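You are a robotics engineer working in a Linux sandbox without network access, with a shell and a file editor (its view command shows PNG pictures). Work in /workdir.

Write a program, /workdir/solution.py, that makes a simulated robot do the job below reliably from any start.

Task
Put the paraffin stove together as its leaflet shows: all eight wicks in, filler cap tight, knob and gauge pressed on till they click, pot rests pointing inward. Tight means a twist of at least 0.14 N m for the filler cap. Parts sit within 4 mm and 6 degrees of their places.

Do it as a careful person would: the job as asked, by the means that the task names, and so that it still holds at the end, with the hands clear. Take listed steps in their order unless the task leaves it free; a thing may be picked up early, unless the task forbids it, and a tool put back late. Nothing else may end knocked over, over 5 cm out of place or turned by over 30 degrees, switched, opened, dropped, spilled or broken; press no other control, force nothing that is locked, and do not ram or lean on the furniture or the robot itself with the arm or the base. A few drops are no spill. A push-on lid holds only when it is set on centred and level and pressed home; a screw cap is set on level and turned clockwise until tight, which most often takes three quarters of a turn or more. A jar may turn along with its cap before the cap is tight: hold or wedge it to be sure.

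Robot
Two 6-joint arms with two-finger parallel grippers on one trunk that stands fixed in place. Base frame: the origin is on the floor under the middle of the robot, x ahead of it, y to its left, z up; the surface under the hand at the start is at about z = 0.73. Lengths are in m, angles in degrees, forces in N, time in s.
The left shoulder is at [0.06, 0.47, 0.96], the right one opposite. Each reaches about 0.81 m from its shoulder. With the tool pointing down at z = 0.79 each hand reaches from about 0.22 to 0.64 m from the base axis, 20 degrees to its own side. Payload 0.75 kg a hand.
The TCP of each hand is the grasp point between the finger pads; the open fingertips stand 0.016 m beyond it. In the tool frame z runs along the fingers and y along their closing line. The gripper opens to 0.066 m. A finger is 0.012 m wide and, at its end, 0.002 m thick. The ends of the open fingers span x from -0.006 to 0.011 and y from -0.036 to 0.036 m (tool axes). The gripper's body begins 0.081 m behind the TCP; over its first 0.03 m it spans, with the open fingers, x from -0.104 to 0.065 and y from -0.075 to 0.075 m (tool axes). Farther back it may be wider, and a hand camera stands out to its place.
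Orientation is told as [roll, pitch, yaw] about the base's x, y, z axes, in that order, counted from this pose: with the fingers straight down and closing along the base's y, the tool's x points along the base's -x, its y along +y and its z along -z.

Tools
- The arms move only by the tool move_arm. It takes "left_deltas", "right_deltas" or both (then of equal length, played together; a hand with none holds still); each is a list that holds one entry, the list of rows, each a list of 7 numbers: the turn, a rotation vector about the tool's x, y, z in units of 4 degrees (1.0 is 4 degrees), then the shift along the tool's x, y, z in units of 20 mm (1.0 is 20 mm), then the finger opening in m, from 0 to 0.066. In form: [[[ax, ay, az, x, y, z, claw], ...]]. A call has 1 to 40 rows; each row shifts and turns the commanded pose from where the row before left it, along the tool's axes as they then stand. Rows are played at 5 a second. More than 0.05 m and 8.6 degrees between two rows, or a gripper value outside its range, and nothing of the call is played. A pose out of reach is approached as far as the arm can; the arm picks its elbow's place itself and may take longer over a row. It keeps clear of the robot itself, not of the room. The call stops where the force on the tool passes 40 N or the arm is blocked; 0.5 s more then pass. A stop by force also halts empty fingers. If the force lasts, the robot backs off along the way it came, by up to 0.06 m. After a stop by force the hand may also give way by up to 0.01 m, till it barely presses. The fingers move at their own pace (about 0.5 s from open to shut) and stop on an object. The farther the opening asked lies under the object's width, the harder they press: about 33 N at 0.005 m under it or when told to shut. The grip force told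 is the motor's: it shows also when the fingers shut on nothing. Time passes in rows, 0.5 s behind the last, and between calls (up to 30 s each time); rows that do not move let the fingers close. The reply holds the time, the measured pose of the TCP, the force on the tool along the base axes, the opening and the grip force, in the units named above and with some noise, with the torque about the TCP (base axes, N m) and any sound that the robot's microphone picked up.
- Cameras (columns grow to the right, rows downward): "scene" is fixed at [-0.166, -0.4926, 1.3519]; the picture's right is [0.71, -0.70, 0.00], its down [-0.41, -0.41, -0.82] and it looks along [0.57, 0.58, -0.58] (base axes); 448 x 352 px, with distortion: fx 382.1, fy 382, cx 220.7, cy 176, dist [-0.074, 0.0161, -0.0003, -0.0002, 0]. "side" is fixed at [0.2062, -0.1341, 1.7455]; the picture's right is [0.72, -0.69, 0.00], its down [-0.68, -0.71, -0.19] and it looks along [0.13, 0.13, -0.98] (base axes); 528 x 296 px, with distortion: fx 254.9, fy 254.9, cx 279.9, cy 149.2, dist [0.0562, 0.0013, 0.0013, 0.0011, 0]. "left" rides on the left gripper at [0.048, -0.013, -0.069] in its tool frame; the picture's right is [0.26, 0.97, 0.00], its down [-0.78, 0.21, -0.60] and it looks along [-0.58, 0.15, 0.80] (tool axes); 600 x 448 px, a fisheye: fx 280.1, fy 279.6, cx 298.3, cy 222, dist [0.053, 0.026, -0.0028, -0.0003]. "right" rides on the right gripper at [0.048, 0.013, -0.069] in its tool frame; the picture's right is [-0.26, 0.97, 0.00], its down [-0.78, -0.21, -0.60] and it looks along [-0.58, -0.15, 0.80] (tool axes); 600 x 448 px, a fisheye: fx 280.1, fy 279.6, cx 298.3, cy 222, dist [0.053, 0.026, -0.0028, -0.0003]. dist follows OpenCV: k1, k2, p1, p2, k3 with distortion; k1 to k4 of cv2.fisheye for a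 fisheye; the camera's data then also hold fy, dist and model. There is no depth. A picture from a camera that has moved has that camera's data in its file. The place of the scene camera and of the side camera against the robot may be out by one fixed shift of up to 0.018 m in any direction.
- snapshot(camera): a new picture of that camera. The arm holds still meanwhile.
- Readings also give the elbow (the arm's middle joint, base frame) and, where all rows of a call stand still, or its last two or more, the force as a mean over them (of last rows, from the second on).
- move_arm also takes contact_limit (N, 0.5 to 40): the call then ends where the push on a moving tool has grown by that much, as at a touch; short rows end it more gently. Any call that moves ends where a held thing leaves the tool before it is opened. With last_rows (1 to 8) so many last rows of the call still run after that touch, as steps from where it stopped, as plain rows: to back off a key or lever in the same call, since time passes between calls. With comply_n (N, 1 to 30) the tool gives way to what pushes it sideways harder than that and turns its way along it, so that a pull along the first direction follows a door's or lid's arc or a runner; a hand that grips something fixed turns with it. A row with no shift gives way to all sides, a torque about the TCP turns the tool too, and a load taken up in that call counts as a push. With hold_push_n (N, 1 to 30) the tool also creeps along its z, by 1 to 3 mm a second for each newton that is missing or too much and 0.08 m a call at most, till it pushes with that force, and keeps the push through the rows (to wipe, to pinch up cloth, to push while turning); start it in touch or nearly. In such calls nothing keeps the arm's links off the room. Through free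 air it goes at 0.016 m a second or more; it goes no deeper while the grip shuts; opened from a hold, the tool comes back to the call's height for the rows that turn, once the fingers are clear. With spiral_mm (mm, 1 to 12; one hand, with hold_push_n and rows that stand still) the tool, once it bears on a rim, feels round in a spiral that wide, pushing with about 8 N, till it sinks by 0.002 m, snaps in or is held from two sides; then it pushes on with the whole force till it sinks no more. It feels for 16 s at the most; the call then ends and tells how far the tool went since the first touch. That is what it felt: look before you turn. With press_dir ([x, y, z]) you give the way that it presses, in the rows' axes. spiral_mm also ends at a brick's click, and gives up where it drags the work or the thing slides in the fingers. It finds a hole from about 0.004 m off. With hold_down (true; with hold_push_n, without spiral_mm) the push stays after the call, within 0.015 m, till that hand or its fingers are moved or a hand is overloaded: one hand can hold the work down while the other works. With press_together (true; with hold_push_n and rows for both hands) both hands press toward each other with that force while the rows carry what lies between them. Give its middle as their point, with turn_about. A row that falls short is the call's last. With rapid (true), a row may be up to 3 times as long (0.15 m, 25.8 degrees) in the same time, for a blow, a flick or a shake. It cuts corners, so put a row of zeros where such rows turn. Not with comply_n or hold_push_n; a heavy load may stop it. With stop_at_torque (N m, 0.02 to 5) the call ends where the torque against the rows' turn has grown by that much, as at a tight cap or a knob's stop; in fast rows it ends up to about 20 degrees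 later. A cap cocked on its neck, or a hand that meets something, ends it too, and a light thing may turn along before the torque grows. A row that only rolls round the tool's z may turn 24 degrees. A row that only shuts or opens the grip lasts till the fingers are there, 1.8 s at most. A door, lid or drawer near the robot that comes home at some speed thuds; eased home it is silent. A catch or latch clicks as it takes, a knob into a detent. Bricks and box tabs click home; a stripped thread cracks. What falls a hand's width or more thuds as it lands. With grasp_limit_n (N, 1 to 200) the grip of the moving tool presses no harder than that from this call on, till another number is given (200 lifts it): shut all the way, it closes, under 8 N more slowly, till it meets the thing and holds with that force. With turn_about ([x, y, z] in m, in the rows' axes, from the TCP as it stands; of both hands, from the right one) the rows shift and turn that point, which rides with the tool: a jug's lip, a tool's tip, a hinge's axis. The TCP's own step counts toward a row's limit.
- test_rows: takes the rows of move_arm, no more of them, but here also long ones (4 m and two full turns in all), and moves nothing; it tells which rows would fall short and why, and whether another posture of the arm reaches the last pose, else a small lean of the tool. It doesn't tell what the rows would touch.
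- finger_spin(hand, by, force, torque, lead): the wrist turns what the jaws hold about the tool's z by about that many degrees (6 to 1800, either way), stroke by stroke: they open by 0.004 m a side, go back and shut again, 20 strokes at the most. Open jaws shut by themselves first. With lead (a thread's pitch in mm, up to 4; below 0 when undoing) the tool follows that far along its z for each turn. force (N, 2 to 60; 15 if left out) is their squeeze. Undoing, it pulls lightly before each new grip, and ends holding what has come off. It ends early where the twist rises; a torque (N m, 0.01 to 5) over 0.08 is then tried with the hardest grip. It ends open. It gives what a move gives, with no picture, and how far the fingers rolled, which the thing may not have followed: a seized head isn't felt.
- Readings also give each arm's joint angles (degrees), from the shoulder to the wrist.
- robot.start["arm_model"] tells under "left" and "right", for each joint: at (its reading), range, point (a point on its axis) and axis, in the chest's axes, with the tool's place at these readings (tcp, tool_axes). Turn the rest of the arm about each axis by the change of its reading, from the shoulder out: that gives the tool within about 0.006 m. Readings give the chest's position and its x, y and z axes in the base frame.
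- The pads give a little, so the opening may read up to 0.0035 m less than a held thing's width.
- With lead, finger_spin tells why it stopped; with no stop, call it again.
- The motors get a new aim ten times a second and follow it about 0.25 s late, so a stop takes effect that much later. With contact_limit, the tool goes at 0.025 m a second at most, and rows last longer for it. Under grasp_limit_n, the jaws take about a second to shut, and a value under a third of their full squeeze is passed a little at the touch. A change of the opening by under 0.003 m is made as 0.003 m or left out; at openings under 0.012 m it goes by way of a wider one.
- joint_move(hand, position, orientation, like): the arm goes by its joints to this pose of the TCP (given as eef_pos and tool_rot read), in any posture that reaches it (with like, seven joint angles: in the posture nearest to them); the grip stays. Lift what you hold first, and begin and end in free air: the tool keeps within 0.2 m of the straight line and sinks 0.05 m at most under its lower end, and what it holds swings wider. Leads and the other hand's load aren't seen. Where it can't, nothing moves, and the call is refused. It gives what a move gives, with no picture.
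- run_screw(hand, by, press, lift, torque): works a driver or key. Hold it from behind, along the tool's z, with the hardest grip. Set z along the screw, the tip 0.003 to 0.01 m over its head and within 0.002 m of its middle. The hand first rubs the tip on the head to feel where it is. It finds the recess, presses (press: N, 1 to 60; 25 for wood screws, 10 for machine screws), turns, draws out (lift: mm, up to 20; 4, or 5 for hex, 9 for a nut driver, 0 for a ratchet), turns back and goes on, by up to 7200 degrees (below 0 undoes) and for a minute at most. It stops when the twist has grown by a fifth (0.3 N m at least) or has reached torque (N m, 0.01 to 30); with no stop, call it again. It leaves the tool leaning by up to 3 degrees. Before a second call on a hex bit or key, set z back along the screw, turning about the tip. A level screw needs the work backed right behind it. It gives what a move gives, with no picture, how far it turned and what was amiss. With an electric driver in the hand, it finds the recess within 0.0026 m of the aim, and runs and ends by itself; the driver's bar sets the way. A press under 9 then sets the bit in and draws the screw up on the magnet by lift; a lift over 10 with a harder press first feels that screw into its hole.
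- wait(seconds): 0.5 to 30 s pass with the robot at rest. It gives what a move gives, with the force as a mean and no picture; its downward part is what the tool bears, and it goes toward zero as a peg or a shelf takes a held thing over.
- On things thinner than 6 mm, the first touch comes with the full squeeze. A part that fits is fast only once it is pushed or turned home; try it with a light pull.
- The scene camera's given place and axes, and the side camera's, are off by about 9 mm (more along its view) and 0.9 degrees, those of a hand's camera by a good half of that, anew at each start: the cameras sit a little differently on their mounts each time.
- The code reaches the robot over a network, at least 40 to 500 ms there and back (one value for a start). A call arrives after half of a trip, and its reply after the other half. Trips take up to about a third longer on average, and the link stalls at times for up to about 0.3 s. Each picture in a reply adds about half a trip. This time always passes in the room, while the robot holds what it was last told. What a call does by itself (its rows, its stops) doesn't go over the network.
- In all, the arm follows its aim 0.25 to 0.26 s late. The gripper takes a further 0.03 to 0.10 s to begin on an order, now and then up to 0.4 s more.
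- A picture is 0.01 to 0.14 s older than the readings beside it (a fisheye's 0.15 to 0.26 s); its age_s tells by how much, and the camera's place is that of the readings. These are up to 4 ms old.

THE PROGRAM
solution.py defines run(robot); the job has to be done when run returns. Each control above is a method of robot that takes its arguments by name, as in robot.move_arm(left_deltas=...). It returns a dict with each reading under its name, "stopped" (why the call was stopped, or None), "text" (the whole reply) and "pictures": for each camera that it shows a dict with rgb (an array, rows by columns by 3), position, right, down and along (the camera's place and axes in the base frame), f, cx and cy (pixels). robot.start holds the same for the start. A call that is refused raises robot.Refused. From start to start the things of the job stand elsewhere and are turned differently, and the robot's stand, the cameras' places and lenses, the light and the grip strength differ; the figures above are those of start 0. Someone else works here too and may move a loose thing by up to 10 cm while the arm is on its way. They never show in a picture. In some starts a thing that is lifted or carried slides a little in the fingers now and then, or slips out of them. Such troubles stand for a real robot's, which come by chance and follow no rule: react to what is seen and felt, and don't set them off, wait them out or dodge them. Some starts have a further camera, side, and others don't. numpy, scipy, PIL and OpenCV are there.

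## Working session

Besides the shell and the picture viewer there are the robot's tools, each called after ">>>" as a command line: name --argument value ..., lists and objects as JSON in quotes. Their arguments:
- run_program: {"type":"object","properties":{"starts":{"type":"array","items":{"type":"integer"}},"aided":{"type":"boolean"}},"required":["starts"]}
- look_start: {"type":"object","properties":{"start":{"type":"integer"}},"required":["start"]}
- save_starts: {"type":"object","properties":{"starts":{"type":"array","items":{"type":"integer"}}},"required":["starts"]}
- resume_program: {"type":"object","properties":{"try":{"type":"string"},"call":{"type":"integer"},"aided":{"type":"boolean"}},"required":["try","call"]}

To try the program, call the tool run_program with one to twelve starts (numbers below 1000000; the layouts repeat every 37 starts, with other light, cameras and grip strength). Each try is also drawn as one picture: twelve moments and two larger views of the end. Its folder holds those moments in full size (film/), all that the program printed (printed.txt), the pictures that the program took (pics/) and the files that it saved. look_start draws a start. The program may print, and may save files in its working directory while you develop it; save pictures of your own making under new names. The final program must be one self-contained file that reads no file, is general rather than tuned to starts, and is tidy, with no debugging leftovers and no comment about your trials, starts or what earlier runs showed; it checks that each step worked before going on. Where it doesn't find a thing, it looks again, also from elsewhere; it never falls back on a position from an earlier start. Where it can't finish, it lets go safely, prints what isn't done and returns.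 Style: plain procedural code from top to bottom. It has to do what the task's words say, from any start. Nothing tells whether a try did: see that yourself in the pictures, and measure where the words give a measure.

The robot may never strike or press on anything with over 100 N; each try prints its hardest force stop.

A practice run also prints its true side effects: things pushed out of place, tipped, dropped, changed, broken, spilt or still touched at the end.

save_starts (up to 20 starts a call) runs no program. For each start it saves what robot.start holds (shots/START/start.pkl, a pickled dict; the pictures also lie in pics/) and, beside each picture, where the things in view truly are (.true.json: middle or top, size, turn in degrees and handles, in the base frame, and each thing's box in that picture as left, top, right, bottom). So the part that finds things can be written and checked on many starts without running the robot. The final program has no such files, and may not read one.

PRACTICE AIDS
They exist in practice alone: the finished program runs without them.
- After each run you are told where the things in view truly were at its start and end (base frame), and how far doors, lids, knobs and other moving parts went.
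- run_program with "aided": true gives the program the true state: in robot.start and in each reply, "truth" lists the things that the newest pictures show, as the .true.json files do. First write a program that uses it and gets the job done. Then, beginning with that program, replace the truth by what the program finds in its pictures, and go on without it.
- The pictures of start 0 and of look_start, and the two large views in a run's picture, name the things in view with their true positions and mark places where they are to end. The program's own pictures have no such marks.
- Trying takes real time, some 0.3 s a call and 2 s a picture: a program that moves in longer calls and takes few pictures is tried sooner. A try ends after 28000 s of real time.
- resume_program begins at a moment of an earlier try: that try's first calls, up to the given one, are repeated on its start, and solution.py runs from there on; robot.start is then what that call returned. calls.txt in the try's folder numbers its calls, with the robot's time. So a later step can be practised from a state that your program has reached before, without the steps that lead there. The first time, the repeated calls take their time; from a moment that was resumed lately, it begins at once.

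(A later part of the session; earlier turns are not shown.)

```bash
cd /workdir; cat src/50_motion.py src/60_plan.py
```

```text
# ---------------------------------------------------------------- keeping clear
# A solid is an upright block with rounded corners, or a ring; a hand and its load are sets of spheres.

FINGER_SECTIONS = np.array([[-81, -26, 26, 8, 30], [-48, -24, 28, 6, 26], [-25, -16, 17, 4, 20], [0, -7, 11.7, 1.5, 9],
                            [15.8, -1.6, 8.9, 0, 2.7]])
FINGER_POINTS = np.array([[x, out, z] for z in (15.8, 12, 8, 4, 0, -5, -10, -15, -20, -26, -33, -40, -48, -57, -66)
                          for section in [[np.interp(z, FINGER_SECTIONS[:, 0], column) for column in FINGER_SECTIONS.T[1:]]]
                          for x in np.linspace(*section[:2], 4) for out in section[2:]])
BODY = np.array(grid([-17, 17], np.linspace(-68, 68, 9), [-88, -104], [9]).tolist() + [[0, y, -96, 16] for y in range(-60, 61, 24)]
                + [[-45, 0, -112, 32], [-76, -8, -112, 30], [-76, 8, -112, 30], [44, 0, -100, 22]]
                + [[0, 0, z, 42] for z in (-140, -170, -200)]) / 1000


def solid(frame, low, high, radius=0.0, half=(0, 0), middle=(0, 0, 0), wall=1.0):
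    x, y, z = apply(frame, middle)
    return [x, y, np.radians(heading(frame[:, 0])), *half, radius, wall, z + low, z + high]


def tank_solids(tank):
    """The tank with its burner, filler neck, sockets and spindles."""
    if tank is None:
        return []
    return ([solid(tank, 0, DECK, 0.045, (0.057, 0.057)), solid(tank, 0, PLATE, 0.0646),
             solid(tank, 0, RIM, 0.0646, wall=0.004), solid(tank, 0, 0.1, 0.0405), solid(tank, -0.02, 0, 0.0115, middle=NECK)]
            + [solid(tank, -0.04, 0, 0, (0.0085, 0.0085), socket) for socket in SOCKETS]
            + [solid(tank, -0.02, 0, 0.004, middle=spindle) for spindle in (KNOB_SPINDLE, GAUGE_SPINDLE)])


def rack_solids():
    """The bases of the two racks, and the pot rests' sleeves on theirs."""
    if not world.racks:
        return []
    wicks, rests = world.racks["wick"], world.racks["pot rest"]
    return [solid(wicks, 0, 0.026, 0, (0.036, 0.072)), solid(rests, 0, 0.016, 0, (0.05, 0.082), (0.027, 0, 0)),
            solid(rests, 0, 0.044, 0, (0.009, 0.072))]


def part_solids(kind, frame):
    """A part that stands or lies at a pose."""
    if kind == "pot rest" and lying(frame):
        return [solid(frame, -0.005, 0.005, 0.005, middle=point) for point in SPINE]
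    if kind == "pot rest":
        return ([solid(frame, -0.023, 0.023, 0, (0.0055, 0.0045), (0, 0, z)) for z in (0.023, 0.069, 0.115)]
                + [solid(frame, -0.006, 0.006, 0, (0.0275, 0.005), (0.0225, 0, 0.143))])
    shape = SHAPES[kind]
    if lying(frame):
        level = pose(turn("z", heading(frame[:, 2])), apply(frame, [0, 0, shape.height / 2]))
        half = apply(inverse(level) @ frame, corners_of(kind)).max(axis=0)
        return [solid(level, -half[2], half[2], 0, half[:2])]
    if kind == "flame spreader":
        return [solid(frame, 0, shape.height, shape.radius), solid(frame, 0, 0.026, 0.0065)]
    return [solid(frame, 0, shape.height, shape.radius, wall=0.0025 if shape.hollow else 1.0)]


def solids(*left_out, tank=None):
    """The robot's own slab and all that stands on the table, but for these parts and a side fence that they have strayed to."""
    feet = np.array([[*part.pose[:3, 3], 0.03] for part in left_out]).reshape(-1, 4)
    rows = [fence for k, fence in enumerate(world.fences) if k == 0 or gaps(feet, [fence]).min(initial=1) > 0]
    rows += [solid(pose(), 0, 0.84, 0, (0.18, 0.65))] + rack_solids() + tank_solids(world.tank if tank is None else tank)
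    for part in world.parts:
        if not part.held and not any(part is other for other in left_out):
            rows += part_solids(part.kind, part.pose)
    return np.array(rows)


def gaps(spheres, rows):
    """How far each sphere is from each solid."""
    x, y, yaw, half_x, half_y, radius, wall, low, high = np.asarray(rows).T
    local = (spheres[..., :1] - x + 1j * (spheres[..., 1:2] - y)) * np.exp(-1j * yaw)
    across, along = np.abs(local.real) - half_x, np.abs(local.imag) - half_y
    flat = np.hypot(np.maximum(across, 0), np.maximum(along, 0)) + np.minimum(np.maximum(across, along), 0) - radius
    flat, up = np.maximum(flat, -flat - wall), np.maximum(low - spheres[..., 2:3], spheres[..., 2:3] - high)
    return np.hypot(np.maximum(flat, 0), np.maximum(up, 0)) + np.minimum(np.maximum(flat, up), 0) - spheres[..., 3:]


def with_radius(points, radius=0.0):
    return np.c_[points, np.full(len(points), radius)]


def corners_of(kind):
    """Points on a part's skin, in its own frame."""
    if kind == "pot rest":
        return np.concatenate([grid([-0.005, 0.005], [-0.005, 0.005], np.linspace(0, 0.148, 12)),
                               grid(np.linspace(0.01, 0.05, 4), [-0.005, 0.005], [0.138, 0.148])])
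    shape = SHAPES[kind]
    return np.concatenate([arc([0, 0, z], shape.radius, "any", int(6 + 400 * shape.radius))[:, :3]
                           for z in np.linspace(0, shape.height, 2 + int(shape.height / 0.025))])


def arm_spheres(hand, joints, opening, loaded):
    """The fingers, the gripper, its camera and the forearm at these joint angles, and the load if that is asked for."""
    arm = arms[hand]
    tool, points, _ = linkage(hand, joints + arm.offset)
    tool = shifted(tool, *arm.shift)
    fingers = np.concatenate([on_finger(FINGER_POINTS, opening, side) for side in (-1, 1)])
    spheres = np.concatenate([with_radius(fingers), BODY, [[0.05, 0.013 * SIDE[hand], -0.078, 0.024]]])
    spheres[:, :3] = apply(tool, spheres[:, :3])
    load = apply(tool @ arm.held, corners_of(arm.load.kind)) if loaded and arm.load else np.zeros((0, 3))
    return np.concatenate([spheres, with_radius(np.linspace(spheres[-2, :3], points[2], 7), 0.042), with_radius(load)])


def arm_solids(hand, spare):
    """An arm and its load as they stand, with some room to spare."""
    arm, tool = arms[hand], tool_now(hand)
    spheres = np.concatenate([arm_spheres(hand, arm.joints, arm.width, False), with_radius([backed(tool, 0.04)[:3, 3]], 0.03)])
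    rows = [solid(pose(place=place), -radius, radius, radius) for *place, radius in spheres if radius > 0.015]
    rows += part_solids(arm.load.kind, tool @ arm.held) if arm.load else []
    return np.array(rows) + np.multiply([0, 0, 0, 0, 0, 1, 0, -1, 1], spare)


def clearance(hand, joints, opening, rows, loaded=False):
    """The least gap between an arm, with or without its load, and the solids or the table; the bulky parts need more."""
    spheres = arm_spheres(hand, joints, opening, loaded)
    lowest = spheres[:, 2] - spheres[:, 3]
    gap = np.minimum(gaps(spheres, rows[rows[:, 8] > lowest.min() - 0.04]).min(axis=1, initial=0.04), lowest - TABLE)
    return (gap - (spheres[:, 3] > 0) * np.clip(gap * 2 / 3, 0, 0.008)).min()


# ---------------------------------------------------------------- moving

def between(start, end, share):
    change = Rotation.from_matrix(start[:3, :3].T @ end[:3, :3]).as_rotvec()
    return pose(start[:3, :3] @ Rotation.from_rotvec(change * share).as_matrix(), start[:3, 3] + share * (end[:3, 3] - start[:3, 3]))


def backed(tool, distance):
    return tool @ pose(place=(0, 0, -distance))


def straight_path(hand, corners):
    """Joint angles along straight lines from where the tool is through these poses."""
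    path, start = [], tool_now(hand)
    for end in corners:
        count = 1 + int(length(end[:3, 3] - start[:3, 3]) / 0.02)
        path += [joints_for(hand, between(start, end, k / count)) for k in range(1, count + 1)]
        start = end
    if any(joints is None for joints in path):
        raise Trouble("the %s arm does not reach along its way" % hand)
    return path


def slide(hand, *corners, step=0.012, **options):
    return follow(hand, straight_path(hand, corners), step, **options)


def waypoints(hand, joints):
    """Joint angles with the tool turned as it is at these, but higher or to the side."""
    tool = true_tool(hand, joints)
    asides = [[0, 0]] + [distance * turn("z", bearing)[:2, 0] for distance in (0.05, 0.12, 0.2) for bearing in range(0, 360, 45)]
    tools = [shifted(tool, *aside, rise) for aside in asides for rise in (0, 0.04, 0.09, 0.15, 0.22)][1:]
    widest = max(abs(tool[1, 3]) + 0.01, 0.5)
    found = [joints_for(hand, tool) for tool in tools if tool[2, 3] < 1.16 and 0.19 < tool[0, 3] and abs(tool[1, 3]) < widest]
    return [other for other in found if other is not None and other[2] > min(joints[2], 30) - 2 and abs(other[5] - joints[5]) < 90]


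def route(hand, goal, opening):
    """The shortest way to these joint angles, by way of others, that keeps clear of everything."""
    nodes = [arms[hand].joints, goal]
    rows = np.concatenate([solids(), arm_solids(OTHER[hand], 0.025)])
    at_ends = np.minimum([clearance(hand, joints, opening, rows, True) for joints in nodes], 0.01) - 0.002
    ends = np.array([true_tool(hand, joints)[:3, 3] for joints in nodes])

    def lack_at(joints):
        wanted = min(0.025, *(at_ends + 0.2 * length(true_tool(hand, joints)[:3, 3] - ends)))
        return max(wanted - clearance(hand, joints, opening, rows, True), 0)

    def toll(start, end):
        lack = 0
        for joints in in_rows(hand, start, [end], 0.015):
            lack = max(lack, lack_at(joints))
            if lack > 0.012:
                return np.inf
        return 40 * lack

    if toll(*nodes) == 0:
        return [goal]
    nodes = np.array(nodes + [joints for end in nodes for joints in waypoints(hand, end) if lack_at(joints) == 0])
    places = np.array([np.r_[true_tool(hand, joints)[:3, 3] * [1, 1, 0.6], joints / 1000] for joints in nodes])
    costs, tried = length(places[:, None] - places) + 0.03, set()
    for _ in range(2000):
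        totals, onward = dijkstra(costs, indices=1, return_predecessors=True)
        if totals[0] == np.inf:
            break
        path = [0]
        while path[-1] != 1:
            path.append(onward[path[-1]])
        untried = [(a, b) for a, b in zip(path, path[1:]) if (a, b) not in tried]
        if not untried:
            LOG("   route", len(path) - 1, "legs", len(tried), "tried", "cost %.2f" % totals[0])  #dev
            return list(np.repeat(nodes[path[1:]], 2, axis=0))[:-1]
        for a, b in untried:
            tried.add((a, b))
            costs[a, b] = costs[b, a] = costs[a, b] + toll(nodes[a], nodes[b])
    raise Trouble("there is no clear way for the %s arm" % hand)


def home(hand):
    return pose(DOWN, [0.24, -SIDE[hand] * 0.40, 1.08])


def go_home(hand):
    if length(tool_now(hand)[:3, 3] - home(hand)[:3, 3]) > 0.05:
        follow(hand, route(hand, joints_for(hand, home(hand)), arms[hand].width))


def travel(hand, tool, grip=None, last=0.0):
    """Takes the other arm, if it is empty, out of the way and moves the tool to a pose; the last stretch is straight down."""
    if not arms[OTHER[hand]].load:
        go_home(OTHER[hand])
    goal, above = joints_for(hand, tool), joints_for(hand, shifted(tool, z=last))
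    if goal is None:
        raise Trouble("the %s arm does not reach its goal" % hand)
    opening = max(arms[hand].width, grip or 0)
    follow(hand, route(hand, goal if above is None else above, opening) + [goal], 0.02 if arms[hand].load else 0.035, grip)


def settle(hand, tool, points, tolerance, tries=6):
    """Moves straight to a pose until these points of the tool's frame are right, seen from above."""
    for attempt in range(tries):
        misses = apply(tool_now(hand), points) - apply(tool, points)
        LOG("   settle", attempt, misses[0] * 1000)  #dev
        if length(misses * [1, 1, 0.5]).max() < tolerance * (1 + 0.15 * attempt):
            return
        slide(hand, tool, step=0.008)


def joint_moves(hand, point):
    """How far a point of the tool shifts and how the tool turns, in a column for one degree of each joint."""
    tool, points, axes = linkage(hand, arms[hand].joints + arms[hand].offset)
    return np.c_[np.radians(np.cross(axes, apply(tool, point) - points)), axes].T


def press(hand, force):
    """Leans on what the fingers touch, straight down with about this force."""
    arm = arms[hand]
    torques = np.degrees((arm.force - [0, 0, force]) @ joint_moves(hand, PINCH)[:3])
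    return send(hand, in_rows(hand, arm.aim, [arm.aim + torques / STIFFNESS] * 4, 0.005))


# ---------------------------------------------------------------- choosing how to hold a part
# A station is a place where a part can stand: its pose there, how deep it sits in its hole, and how high it must rise.

PINCH = np.array([0.0036, 0, 0.012])
GRASPS = {"cap": (0.009, 0.0326), "gauge": (0.011, 0.026), "knob": (0.011, 0.028), "wick": (0.0545, 0.008),
          "inner sleeve": (0.058, 0.051), "outer sleeve": (0.061, 0.0025), "heat shield": (0.076, 0.0025),
          "flame spreader": (0.0195, 0.013)}


def hold_at(point, bearing, lean, width, cost=0.0, roll=0.0):
    """A way to hold something: the tool's pose in that thing's frame."""
    axes = leaning(bearing, lean, roll)
    return Record(tool=pose(axes, point - axes @ PINCH), point=np.array(point), width=width,
                  opening=min(width + (0.012 if width > 0.005 else 0.009), OPEN), cost=cost + (abs(lean) / 25) ** 1.5 - min(lean, 0) / 20)


def holds(part):
    """The ways to hold a part; the wide sleeves are taken by their wall, and a part that lies has further ones."""
    kind = part.kind
    if kind == "pot rest":
        top = [hold_at([0.002, 0, 0.134], bearing, lean, 0.01) for bearing in (0, 180) for lean in range(-30, 61, 10)]
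        side = [hold_at([0, 0, height], bearing, lean, 0.009, 5 * (height < 0.1)) for bearing in (90, -90)
                for height, lean in ((0.113, 45), (0.113, 52), (0.113, 60), (0.113, 68), (0.098, 40), (0.086, 35))]
        flat = [hold_at([0, -0.003 * np.sign(bearing), height], bearing, lean, 0.009,
                        40 * (0.113 - height) - (lean / 25) ** 1.5 + lean / 45)
                for height, bearing, lean in grid([0.113, 0.075, 0.035], [0, 90, -90], [45, 60, 68, 76, 90, 105, 120, 135])]
        return top + side + (flat if lying(part.pose) else [])
    height, width = GRASPS[kind]
    walls = [side * (SHAPES[kind].radius - width / 2) for side in (-1, 1)] if width < 0.005 else [0]
    ways = [(lean, 0) for lean in range(-20, 51, 10)] + [way for way in grid([42, 50, 58, 75, 90, 110], [0, 180]) if lying(part.pose)]
    return [hold_at([0, wall, height], 0, lean, width, roll=roll) for wall in walls for lean, roll in ways]


def rough_holds(part):
    """Holds from above anywhere on a fallen pot rest, which serve only to move it."""
    members = ([pose(place=(0, 0, height)) for height in (0.012, 0.04, 0.08, 0.113)]
               + [pose(turn("y", 90), (out, 0, 0.143)) for out in (0.025, 0.04)])
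    tools = [member @ pose(axes, 0.003 * unit(axes[:, 2] * [-1, -1, 0]) - axes @ PINCH) for member in members
             for way in grid(range(0, 360, 90), range(15, 166, 15), [0, 180]) for axes in [leaning(*way)]]
    return [Record(tool=tool, width=0.0095, opening=0.021, cost=2 * (1 + down) + 10 * length(apply(tool, PINCH) - SPINE[12]))
            for tool in tools for down in [(part.pose @ tool)[2, 2]] if down < -0.4]


def strain(joints, margin=True):
    """What it costs to work with the arm stretched or a joint near its stop; infinite where it can't."""
    if joints is None or joints[2] < (31 if margin else 17):
        return np.inf
    near_stop = np.maximum(10 - np.minimum(joints - JOINT_LOW, JOINT_HIGH - joints), 0)
    return ((max(55 - joints[2], 0) / 15) ** 2 + near_stop.sum() / 8 + 5 * max(near_stop.max() - 8.5, 0) + (joints[5] / 130) ** 4
            + (max(35 - joints[4], 0) / 10) ** 2)


def best_stance(hand, kind, hold, station, rows, margin=True):
    """The cheapest turn of a part at a station for a hold: its cost and the part's pose."""
    options = []
    if length(station.pose[:2, 3] - SHOULDER[hand][:2]) > 0.82:
        return np.inf, None
    for spin in [0] if kind == "pot rest" else range(0, 360, 15 if margin else 5):
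        frame = station.pose @ pose(turn("z", spin))
        tool = frame @ hold.tool
        joints = joints_for(hand, tool)
        if strain(joints, margin) < np.inf:
            path = [joints] + [joints_for(hand, other) for other in
                               (backed(tool, 0.018), backed(tool, 0.045), shifted(tool, z=station.rise + 0.015))]
            strains = [strain(joints, margin) for joints in path]
            if max(strains) < np.inf and np.ptp([joints[5] for joints in path]) < 90:
                options.append((max(strains[0], 0.7 * max(strains)), frame, path))
    best = (np.inf, None)
    rows = rows[gaps(with_radius([station.pose[:3, 3]]), rows)[0] < 0.3]
    for cost, frame, path in sorted(options, key=lambda each: each[0]):
        if cost >= best[0] - 0.1:
            break
        own = np.concatenate([rows, part_solids(kind, frame)]) if margin else rows
        for joints, others in zip(path, (own, own, own, rows)):
            gap = clearance(hand, joints, hold.opening, others)
            cost += np.inf if gap < (0.0015 if margin else -0.003) else 0.3 * max(0.004 - gap, 0) / 0.001
            if cost >= best[0]:
                break
        else:
            best = cost, frame
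    return best


def plan_ways(part, stations):
    """For each station, the cost of taking a part there, if need be by way of the others, and the first hop of that way.

    A low part is best held upright at its seat, since a leaning hand's camera does not see over the burner.
    """
    stations, rows = [station_of(part)] + stations, solids(part)
    grips = [(hand, number, hold) for hand in HANDS for number, hold in enumerate(holds(part))]
    tight = stations[0] if lying(part.pose) or part.cramped else None
    low = part.kind in ("cap", "gauge", "knob")
    costs = np.array([[best_stance(hand, part.kind, hold, station, rows, station is not tight)[0] + hold.cost / 2
                       + (low and station.on_tank) * hold.cost ** 3 + 3 * part.mishaps.count((hand, number, station.on_tank))
                       for hand, number, hold in grips] for station in stations])
    pairs = costs[:, None] + costs
    totals, previous = dijkstra(pairs.min(axis=2) + 4, indices=0, return_predecessors=True)
    ways = []
    for end, goal in enumerate(stations[1:], 1):
        first = end
        while previous[first] > 0:
            first = previous[first]
        hand, number, hold = grips[pairs[0, first].argmin()]
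        ways.append(Record(cost=totals[end], goal=goal, station=stations[first], hand=hand, number=number, hold=hold))
    return ways
```

```bash
cd /workdir; cat src/70_carry.py
```

```text
# ---------------------------------------------------------------- measuring parts and the tank

def hides(part, view, points):
    """Which points a part hides from a view, with a little to spare."""
    back = inverse(view.tool @ arms[view.hand].held if part.held else part.pose)
    points, eye = apply(back, points), apply(back, view.camera[:3, 3])
    if part.kind == "pot rest":
        return through_box(points, eye, *POST + [[-0.002], [0.002]]) | through_box(points, eye, *BAR + [[-0.002], [0.002]])
    shape = SHAPES[part.kind]
    return behind(points, eye, shape.radius + 0.001, -0.002, shape.height + 0.001, (shape.radius - 0.004) * shape.hollow)


def in_sight(outline_from, frame, *own):
    """The outline of a thing at about this pose without what other parts and the burner hide."""
    def visible_from(eye, view):
        outline = outline_from(eye, view)
        points = apply(frame, outline[:, :3])
        hidden = behind(apply(inverse(world.tank), points), apply(inverse(world.tank), view.camera[:3, 3]), 0.063, 0.085, 0.09)
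        for part in world.parts:
            if not any(part is other for other in own) and (not part.held or arms[view.hand].load is part):
                hidden |= hides(part, view, points)
        return outline[~hidden]

    return visible_from


def outline_for(part, frame, sunk=0.0):
    def outline_from(eye, view):
        outline = (rest_outline(sunk) if part.kind == "pot rest" else round_outline(part.kind, lying(frame)))(eye, view)
        return outline[outline[:, 2] >= sunk - 1e-6]

    return in_sight(outline_from, frame, part)


def stove_outline(eye, view):
    """The edges of the tank and of the larger parts that are on it, in the tank's frame."""
    edges = [in_sight(tank_outline, world.tank)(eye, view)]
    for part in world.parts:
        if part.fitted and part.kind not in RACKS:
            place = apply(inverse(world.tank), part.pose[:3, 3])
            outline = outline_for(part, world.tank @ pose(place=place), 0.01 * SHAPES[part.kind].hollow)(eye - place, view)
            edges.append(outline + np.pad(place, (0, 9)))
    return np.concatenate(edges)


def upright(frame):
    return pose(turn("z", heading(frame[:, 0])), at_height(frame[:, 3], TABLE))


def occupants(hole):
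    """The parts that stand in a hole or were just lifted out of it, whichever way they face."""
    return [part for part in world.parts if part.hole and part.kind == hole.kind and length((part.hole.pose - hole.pose)[:3, 3]) < 0.01]


def move_along(holes, change):
    """Notes that these holes have moved, with what stands in them."""
    for hole in holes:
        hole.pose = change @ hole.pose
        for part in world.parts:
            if part.hole is hole and not part.held:
                part.pose = change @ part.pose


def move_tank(frame):
    move_along(world.seats, frame @ inverse(world.tank))
    world.tank = frame


def move_rack(kind, frame):
    move_along([hole for hole in world.holes if hole.kind == kind], frame @ inverse(world.racks[kind]))
    world.racks[kind] = frame


def check_tank(views, pivot=(0, 0, 0)):
    """Refines the tank's pose from views; tells whether it was seen about where it should be, or turned about a pivot."""
    spread = [0.01, 0.01, 1.5, 0.003, 0.003, 0.0003]
    fit = fit_outline(views, stove_outline, world.tank, spread)
    if fit.share < 0.65:
        steps = np.arange(-0.012, 0.0121, 0.002)
        start = best_of(views, stove_outline, [shifted(pivoted(world.tank, turn("z", yaw), pivot), x, y)
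                                               for yaw, x, y in grid(np.arange(-12, 13, 2), steps, steps)])
        other = fit_outline(views, stove_outline, start, spread)
        fit = other if other.count > 1.15 * fit.count + 5 else fit
    LOG("   tank %.2f/%d" % (fit.share, fit.count), to_vector(inverse(world.tank) @ fit.pose)[2:] * [1, 1e3, 1e3, 1e3])  #dev
    SHOW(views[-1], fit.pose, stove_outline, "tank")  #dev
    if fit.count < 12 or fit.share < 0.31 + 4 / fit.count:
        return False
    move_tank(upright(fit.pose))
    return True


def fit_part(part, hole, views, guess, spread, pivot, starts):
    """The best fit of a part's outline, in a hole or in none, from several first poses; None where it is not seen."""
    outline_from = outline_for(part, guess, hole.depth + 0.002 if hole and height_of(part.kind) > 0.03 else 0.0)
    tag = "load" if part.held else "seat" if hole and hole.on_tank else "part"  #dev
    firsts = [(best_of(views, outline_from, starts), (4, 3, 2, 2)), (guess, (6, 4, 3, 2, 2)), (guess, (14, 10, 8, 6, 4, 3, 2, 2))]
    fit = max((fit_outline(views, outline_from, guess, spread, reaches, start, pivot, True) for start, reaches in firsts),
              key=lambda fit: fit.count * fit.share - 200 * length(apply(fit.pose - guess, pivot)))
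    LOG("   %s %s %.2f/%d" % (tag, part.kind, fit.share, fit.count), to_vector(inverse(guess) @ fit.pose) * [1, 1, 1, 1e3, 1e3, 1e3], TRUTH(part.kind, fit.pose))  #dev
    SHOW(views[-1], fit.pose, outline_from, tag)  #dev
    least_share, least_count = (0.42, 50) if part.kind == "pot rest" else (0.5, 8)
    return fit if fit.share > least_share and fit.count > least_count else None


def fit_standing(part, hole, views, guess):
    """The fit of a part that stands or lies at about this pose; None where it is not seen."""
    tilt = 1.5 if hole else 0.01
    spread = [tilt, tilt, 4 if part.kind == "pot rest" else 0.01, 0.003, 0.003, 0.0002 if hole else 0.0004]
    steps = np.arange(-0.012, 0.0121, 0.001)
    starts = [shifted(guess, x, y) for x, y in grid(steps, steps)]
    if part.fallen and not hole and len(views) > 2:
        spread = [5, 5, 5 if part.kind == "pot rest" else 0.01, 0.005, 0.005, 0.005]
        starts += [shifted(pivoted(guess, turn("x", a) @ turn("y", b), (0, 0, height_of(part.kind))), x, y, 0.001 * np.hypot(a, b))
                   for a, b, x, y in grid(*[range(-12, 13, 4)] * 2, *[steps[::3]] * 2)]
    return fit_part(part, hole, views, guess, spread, (0, 0, hole.depth if hole else 0), starts) if views else None


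def check_part(part, views):
    """Refines a standing part's pose from views; tells whether it was seen about where it should be."""
    hole = part.hole
    if views and hole and hole.on_tank:
        check_tank(views)
        return check_seat(part, views) is not None
    fit = fit_standing(part, hole, views, part.pose)
    if fit and hole:
        taken = [other for other in world.holes if other.kind == part.kind and occupants(other)]
        move_along(taken, shifted(np.eye(4), *apply(fit.pose - part.pose, [0, 0, hole.depth])[:2]))
    if fit:
        part.pose = fit.pose
    return fit is not None


def check_seat(part, views):
    """Measures a part that is in a seat; tells whether it sits right, and None where it is not seen."""
    seat = part.hole
    guess = at_rest(seat, seat.pose if part.kind == "pot rest" else spun_like(part.kind, seat.pose, part.pose))
    spread = [2, 2, 4 if part.kind == "pot rest" else 0.01, seat.play, seat.play, 0.004]
    starts = [shifted(guess, z=high) for high in np.arange(0, seat.depth + 0.003, 0.001)]
    fit = fit_part(part, seat, views, guess, spread, (0, 0, seat.depth), starts)
    miss = fit and to_vector(inverse(guess) @ fit.pose)
    if not fit or miss[5] < -0.004 or (part.kind == "pot rest" and length(miss[3:5]) > 0.006):
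        return None
    part.pose = fit.pose
    return length(miss[:2]) < 4 and abs(miss[2]) < 5 and length(miss[3:5]) < 0.0035 and miss[5] < 0.003


def top_of(kind, frame):
    return apply(frame, [0, 0, height_of(kind) - 0.01])


def views_round(hand, part):
    """Pictures of a part from several sides."""
    views = []
    for way in ((-60, 70, 15), (0, 0, 0), (60, -70, 15)):
        tool = viewing_pose(hand, top_of(part.kind, part.pose), 0.19, *way)
        if tool is not None and clearance(hand, joints_for(hand, tool), OPEN, solids()) > 0.01:
            travel(hand, tool, OPEN)
            views.append(snap(hand))
    return views


def inspect(hand, part):
    """Looks at a part in its seat from several sides; tells whether it sits right, and None where it is not seen."""
    views = views_round(hand, part)
    return check_seat(part, views) if views and check_tank(views) else None


def watching_pose(hand):
    """The pose from which a hand's camera tells best where the foot of the other hand's pot rest is."""
    holder, heights = OTHER[hand], np.linspace(0, BAR[1, 2], 16)
    post = apply(tool_now(holder) @ arms[holder].held, grid([0], [0], heights))
    screens, obstacles = (np.concatenate([solids(), arm_solids(holder, spare)]) for spare in (0, 0.035))
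    options = []
    for way in grid([0.18, 0.24, 0.31, 0.4], [0], range(-60, 61, 20), [15, 30, 45]):
        tool = viewing_pose(hand, post[8], *way)
        if tool is not None and clearance(hand, joints_for(hand, tool), OPEN, obstacles) > 0.015:
            rays = (tool @ arms[hand].mount)[:3, 3] - post
            samples = post[:, None] + np.arange(0.025, 0.18, 0.006)[:, None] * unit(rays)[:, None]
            seen = heights[gaps(np.pad(samples, [(0, 0), (0, 0), (0, 1)]), screens).min(axis=(1, 2)) > 0.003]
            terms = np.c_[np.ones(len(seen)), seen]
            doubt = np.sqrt(np.linalg.inv(terms.T @ terms + np.diag([1e-3, 1e-5]))[0, 0]) * length(rays[8])
            options.append((doubt / abs(unit(rays[8]) @ tool_now(holder)[:3, 1]), tool))
    if not options:
        raise Trouble("the %s hand gets no view of the pot rest" % hand)
    LOG("   watch", len(options), "%.2f" % min(o[0] for o in options))  #dev
    return min(options, key=lambda each: each[0])[1]


def watch(hand):
    """A picture of the other hand's load, with that hand blotted out."""
    view, holder = snap(hand), arms[OTHER[hand]]
    spheres = arm_spheres(OTHER[hand], holder.joints, holder.width, False)
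    return blotted(view, under_fingers(view, tool_now(OTHER[hand]), holder.width) | under_spheres(view, spheres[spheres[:, 3] > 0]))


def check_load(hand, views, watched):
    """Refines how the load sits in the fingers; tells whether it was seen.

    It goes by what stays the same in the hand's own views, and by those of the other hand.
    """
    arm = arms[hand]
    view = Record(**{**vars(views[-1]), "series": [view.rgb for view in views]})
    pinch, guess = apply(inverse(arm.held), PINCH), view.tool @ arm.held
    drops, spread = np.arange(-0.003, 0.0121, 0.001), [3, 3, 2, 0.0005, 0.0005, 0.0015]
    if arm.load.kind == "wick":
        drops, spread[5] = [0], 0.0002
    if arm.load.kind == "pot rest":
        closing = np.abs(arm.held[1, :3]) > 0.7
        drops, spread = np.arange(-0.004, 0.021, 0.001), np.r_[np.where(closing, 3, 0.03), np.where(closing, 0.00005, 0.0015)]
    starts = [shifted(pivoted(view.tool, turn("y", angle), PINCH) @ arm.held, z=-drop)
              for angle, drop in grid(np.arange(-24, 25, 0.5), drops)]
    fit = fit_part(arm.load, None, [view] + watched, guess, spread, pinch, starts)
    if fit:
        arm.held = inverse(view.tool) @ fit.pose
    return fit is not None


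# ---------------------------------------------------------------- picking up and setting down

# Where to try for a hole, in steps of a lattice; a load is less sure across the fingers' closing line than along it.
PECKS = np.array(sorted(((x + y / 2, 0.87 * y) for x, y in grid(range(-6, 7), range(-3, 4))),
                        key=lambda spot: np.hypot(0.6 * spot[0], spot[1])))


def on_table(frame):
    return Record(pose=frame, depth=0.0, rise=0.01, tilt=0, play=0.005, on_tank=False, misses=0)


def station_of(part):
    station = Record(**{**vars(part.hole), "pose": part.pose}) if part.hole else on_table(part.pose)
    station.rise += 0.035 * (lying(part.pose) or (part.kind == "pot rest" and not part.hole))
    return station


def spun_like(kind, frame, other):
    """A part's pose turned about its own axis to face like another pose; a pot rest turns by quarters."""
    angle = heading((inverse(frame) @ other)[:, 0])
    return frame @ pose(turn("z", angle - wrap(angle, 90) * (kind == "pot rest")))


def close_in(hand, tool, last):
    """Brings the open fingers to a pose; they are lined up before the last stretch."""
    slide(hand, backed(tool, last + 0.015), backed(tool, last), step=0.008)
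    settle(hand, backed(tool, last), [PINCH], 0.002)
    slide(hand, tool, step=0.008, free=False)


def gripping(hand):
    """Whether the fingers stand as far apart as the hold on their load asks."""
    arm = arms[hand]
    return max(arm.hold.width - 0.005, 0.0006) < arm.width < arm.hold.width + 0.003


def as_held(hand):
    return Record(tool=inverse(arms[hand].held), opening=arms[hand].hold.opening)


def stance_at(hand, kind, hold, station, rows):
    """How to turn a part at a station for a hold, with room to spare if that can be had."""
    for margin in (True, False):
        stance = best_stance(hand, kind, hold, station, rows, margin)[1]
        if stance is not None:
            return stance
    raise Trouble("the %s hand does not get at the %s's place" % (hand, kind))


def pick(part, hand, hold):
    """Looks at a part from close by, grips it and lifts it clear of its station."""
    arm = arms[hand]
    views = views_round(hand, part) if part.kind == "pot rest" or part.fallen else []
    if views and not check_part(part, views):
        raise Trouble("the %s is not where it was" % part.kind)
    stance = stance_at(hand, part.kind, hold, station_of(part), solids(part))
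    travel(hand, backed(stance @ hold.tool, 0.045), hold.opening)
    if not check_part(part, views + [snap(hand)]):
        raise Trouble("the %s is not where it was" % part.kind)
    part.pose = spun_like(part.kind, part.pose, stance)
    tool = part.pose @ hold.tool
    close_in(hand, tool, 0.02)
    miss = to_vector(inverse(tool_now(hand)) @ tool)
    LOG("   at grasp", miss * [1, 1, 1, 1e3, 1e3, 1e3])  #dev
    if length(miss[3:]) > 0.008:
        raise Trouble("the fingers did not get to the %s" % part.kind)
    arm.hold, arm.held = hold, from_vector(miss * [0, 1, 0, 1, 0, 1]) @ inverse(hold.tool)
    set_grip(hand, 0)
    LOG("   width %.4f" % arm.width)  #dev
    if not gripping(hand):
        raise Trouble("the fingers missed the %s" % part.kind)
    part.held, part.fitted, arm.load = True, False, part
    slide(hand, shifted(tool_now(hand), z=station_of(part).rise + 0.015), step=0.01)
    LOG("   lifted, width %.4f" % arm.width)  #dev


def line_up(hand, station, stance):
    """Looks at the load over a station, a slender one against several backgrounds; returns the tool's pose at the seat."""
    arm = arms[hand]
    above, views = shifted(stance @ inverse(arm.held), z=station.rise + 0.01), []
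    asides = [shifted(above, *0.015 * turn("z", bearing)[:2, 0], 0.008) for bearing in (0, 180, 90, 270, 45, 225, 135, 315)]
    asides = [tool for tool in asides if arm.load.kind in RACKS and joints_for(hand, tool) is not None
              and clearance(hand, joints_for(hand, tool), arm.width, solids(), True) > 0.005]
    for tool in asides[:2] + [above]:
        slide(hand, tool)
        views.append(snap(hand))
    watched = [watch(OTHER[hand])] if arm.load.kind == "pot rest" and station.depth else []
    if not (check_load(hand, views if len(views) > 2 else views[-1:], watched) or gripping(hand)):
        raise Trouble("the %s is not in the hand" % arm.load.kind)
    seen = not station.on_tank or check_tank(views + watched) or (watched and check_tank(watched))
    if not seen and arm.load.kind not in ("outer sleeve", "heat shield"):
        travel(hand, backed(above, 0.07))
        if not check_tank([snap(hand)]):
            raise Trouble("the tank is not where it was")
        travel(hand, above, last=0.015)
    return spun_like(arm.load.kind, station.pose, stance) @ inverse(arm.held)


def lower_load(hand, tool, station):
    """Lowers the load in small steps along the upright through a pose till it is there or bears on something.

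    No joint turns back meanwhile, so that their friction stays the same. Returns how high the load stays.
    """
    arm = arms[hand]
    foot, mouth = arm.held[:3, 3], station.depth
    slide(hand, shifted(tool, z=mouth + 0.012), shifted(tool, z=mouth + 0.006), step=0.005, free=False)
    miss, forces, firm = apply(tool_now(hand) - tool, foot), [arm.force[2]], 7 if arm.load.kind == "pot rest" else 4.5
    for step in range(50):
        high, deep = miss[2], miss[2] < mouth - 0.008 or not mouth
        askew = step < 10 and high > mouth + 0.001 and length(miss[:2]) > 0.5 * station.play
        drop = min(0.004, high) if deep else 0.0005 if askew else 0.0015
        weights = 1 / np.array([0.001 if deep else 0.0003] * 2 + [0.001, 0.6, 0.6, 2])
        moves = joint_moves(hand, foot)
        way = np.sign(np.linalg.solve(moves, [0, 0, -1, 0, 0, 0]))
        wanted = np.r_[-miss[:2], -drop, to_vector(tool @ inverse(tool_now(hand)))[:3]]
        creep(hand, way * nnls(weights[:, None] * moves * way, weights * wanted)[0])
        miss = apply(tool_now(hand) - tool, foot)
        LOG("      step", miss * 1000, arm.force)  #dev
        if miss[2] < 0.001 or (high - miss[2] < drop / 2 and arm.force[2] > np.median(forces[:6]) + firm):
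            break
        forces.append(arm.force[2])
    LOG("   lowered in %d" % step, miss * 1000, "mouth %.1f" % (mouth * 1000), arm.force)  #dev
    return miss[2]


def find_way_in(hand, station, stance):
    """Tries for the hole where it is seen and then round about; tells whether the load went in."""
    arm = arms[hand]
    enough = min(station.depth / 2, 0.012) + 0.008 * (arm.load.kind == "pot rest")
    for tries in (3, 11, 23):
        tool, touches = line_up(hand, station, stance), []
        for peck in PECKS[:tries] @ turn("z", heading(tool[:, 1]) - 90)[:2, :2].T:
            touches.append(lower_load(hand, shifted(tool, *1.6 * station.play * peck), station) - station.depth)
            if not station.depth or touches[-1] < -enough:
                return True
            slide(hand, shifted(tool_now(hand), z=0.005 - min(touches[-1], 0)), free=False)
            if touches[-1] < -0.008:
                break
        arm.held = arm.held @ pose(place=(0, 0, -np.clip(np.median(touches), -0.003, 0.008)))
        slide(hand, shifted(tool_now(hand), z=station.rise - station.depth + 0.01))
    return False


def press_on(hand, clicks):
    """Presses the load ever harder until one more click is heard."""
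    for force in (8, 14, 20, 25, 30, 34, 37, 37):
        if world.clicks > clicks or press(hand, force)["stopped"]:
            break
        LOG("   press", force, arms[hand].force, in_tank(hand))  #dev
    for force in (5, 0):
        press(hand, force)


def let_go(hand, station):
    arm = arms[hand]
    part = arm.load
    set_grip(hand, arm.hold.opening)
    part.pose = at_rest(station, spun_like(part.kind, station.pose, tool_now(hand) @ arm.held))
    part.hole, part.held, part.fallen, arm.load = station if station.depth else None, False, lying(part.pose), None
    slide(hand, backed(tool_now(hand), 0.045), step=0.01)


def put(hand, station):
    """Sets the load into a station; tells whether it is seen, or heard, to sit right there."""
    arm = arms[hand]
    part, clicks = arm.load, world.clicks
    snaps = station.on_tank and part.kind in ("gauge", "knob")
    station.misses += 1
    stance = stance_at(hand, part.kind, as_held(hand), station, solids())
    travel(hand, shifted(stance @ inverse(arm.held), z=station.rise + 0.015), last=0.015)
    if part.kind == "pot rest" and station.depth:
        travel(OTHER[hand], watching_pose(OTHER[hand]), OPEN)
    if not find_way_in(hand, station, stance):
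        raise Trouble("the %s does not go in" % part.kind)
    station.misses -= 1
    if snaps:
        press_on(hand, clicks)
    let_go(hand, station)
    views = views_round(hand, part) if part.kind == "pot rest" else [snap(hand)]
    if not station.on_tank:
        return check_part(part, views)
    check_tank(views)
    seated = check_seat(part, views)
    if snaps:
        return world.clicks > clicks
    if not seated:
        seated = inspect(hand, part)
    if seated is None:
        raise Trouble("the %s is not seen in its seat" % part.kind)
    return seated


def hop(part, way):
    """Takes a part over the first stretch of its way; tells whether it sits right there."""
    LOG("hop", part.kind, way.hand, "cost %.1f" % way.cost, apply(way.hold.tool, PINCH), "lean %.0f" % np.degrees(np.arccos(-way.hold.tool[2, 2])), "from", part.pose[:2, 3], "to", way.station.pose[:2, 3], "goal", way.goal.pose[:2, 3])  #dev
    part.mishaps.append((way.hand, way.number, station_of(part).on_tank))
    world.wanted = part
    pick(part, way.hand, way.hold)
    part.mishaps[-1] = way.hand, way.number, way.station.on_tank
    right = put(way.hand, way.station)
    if right:
        part.mishaps.pop()
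    return right
```

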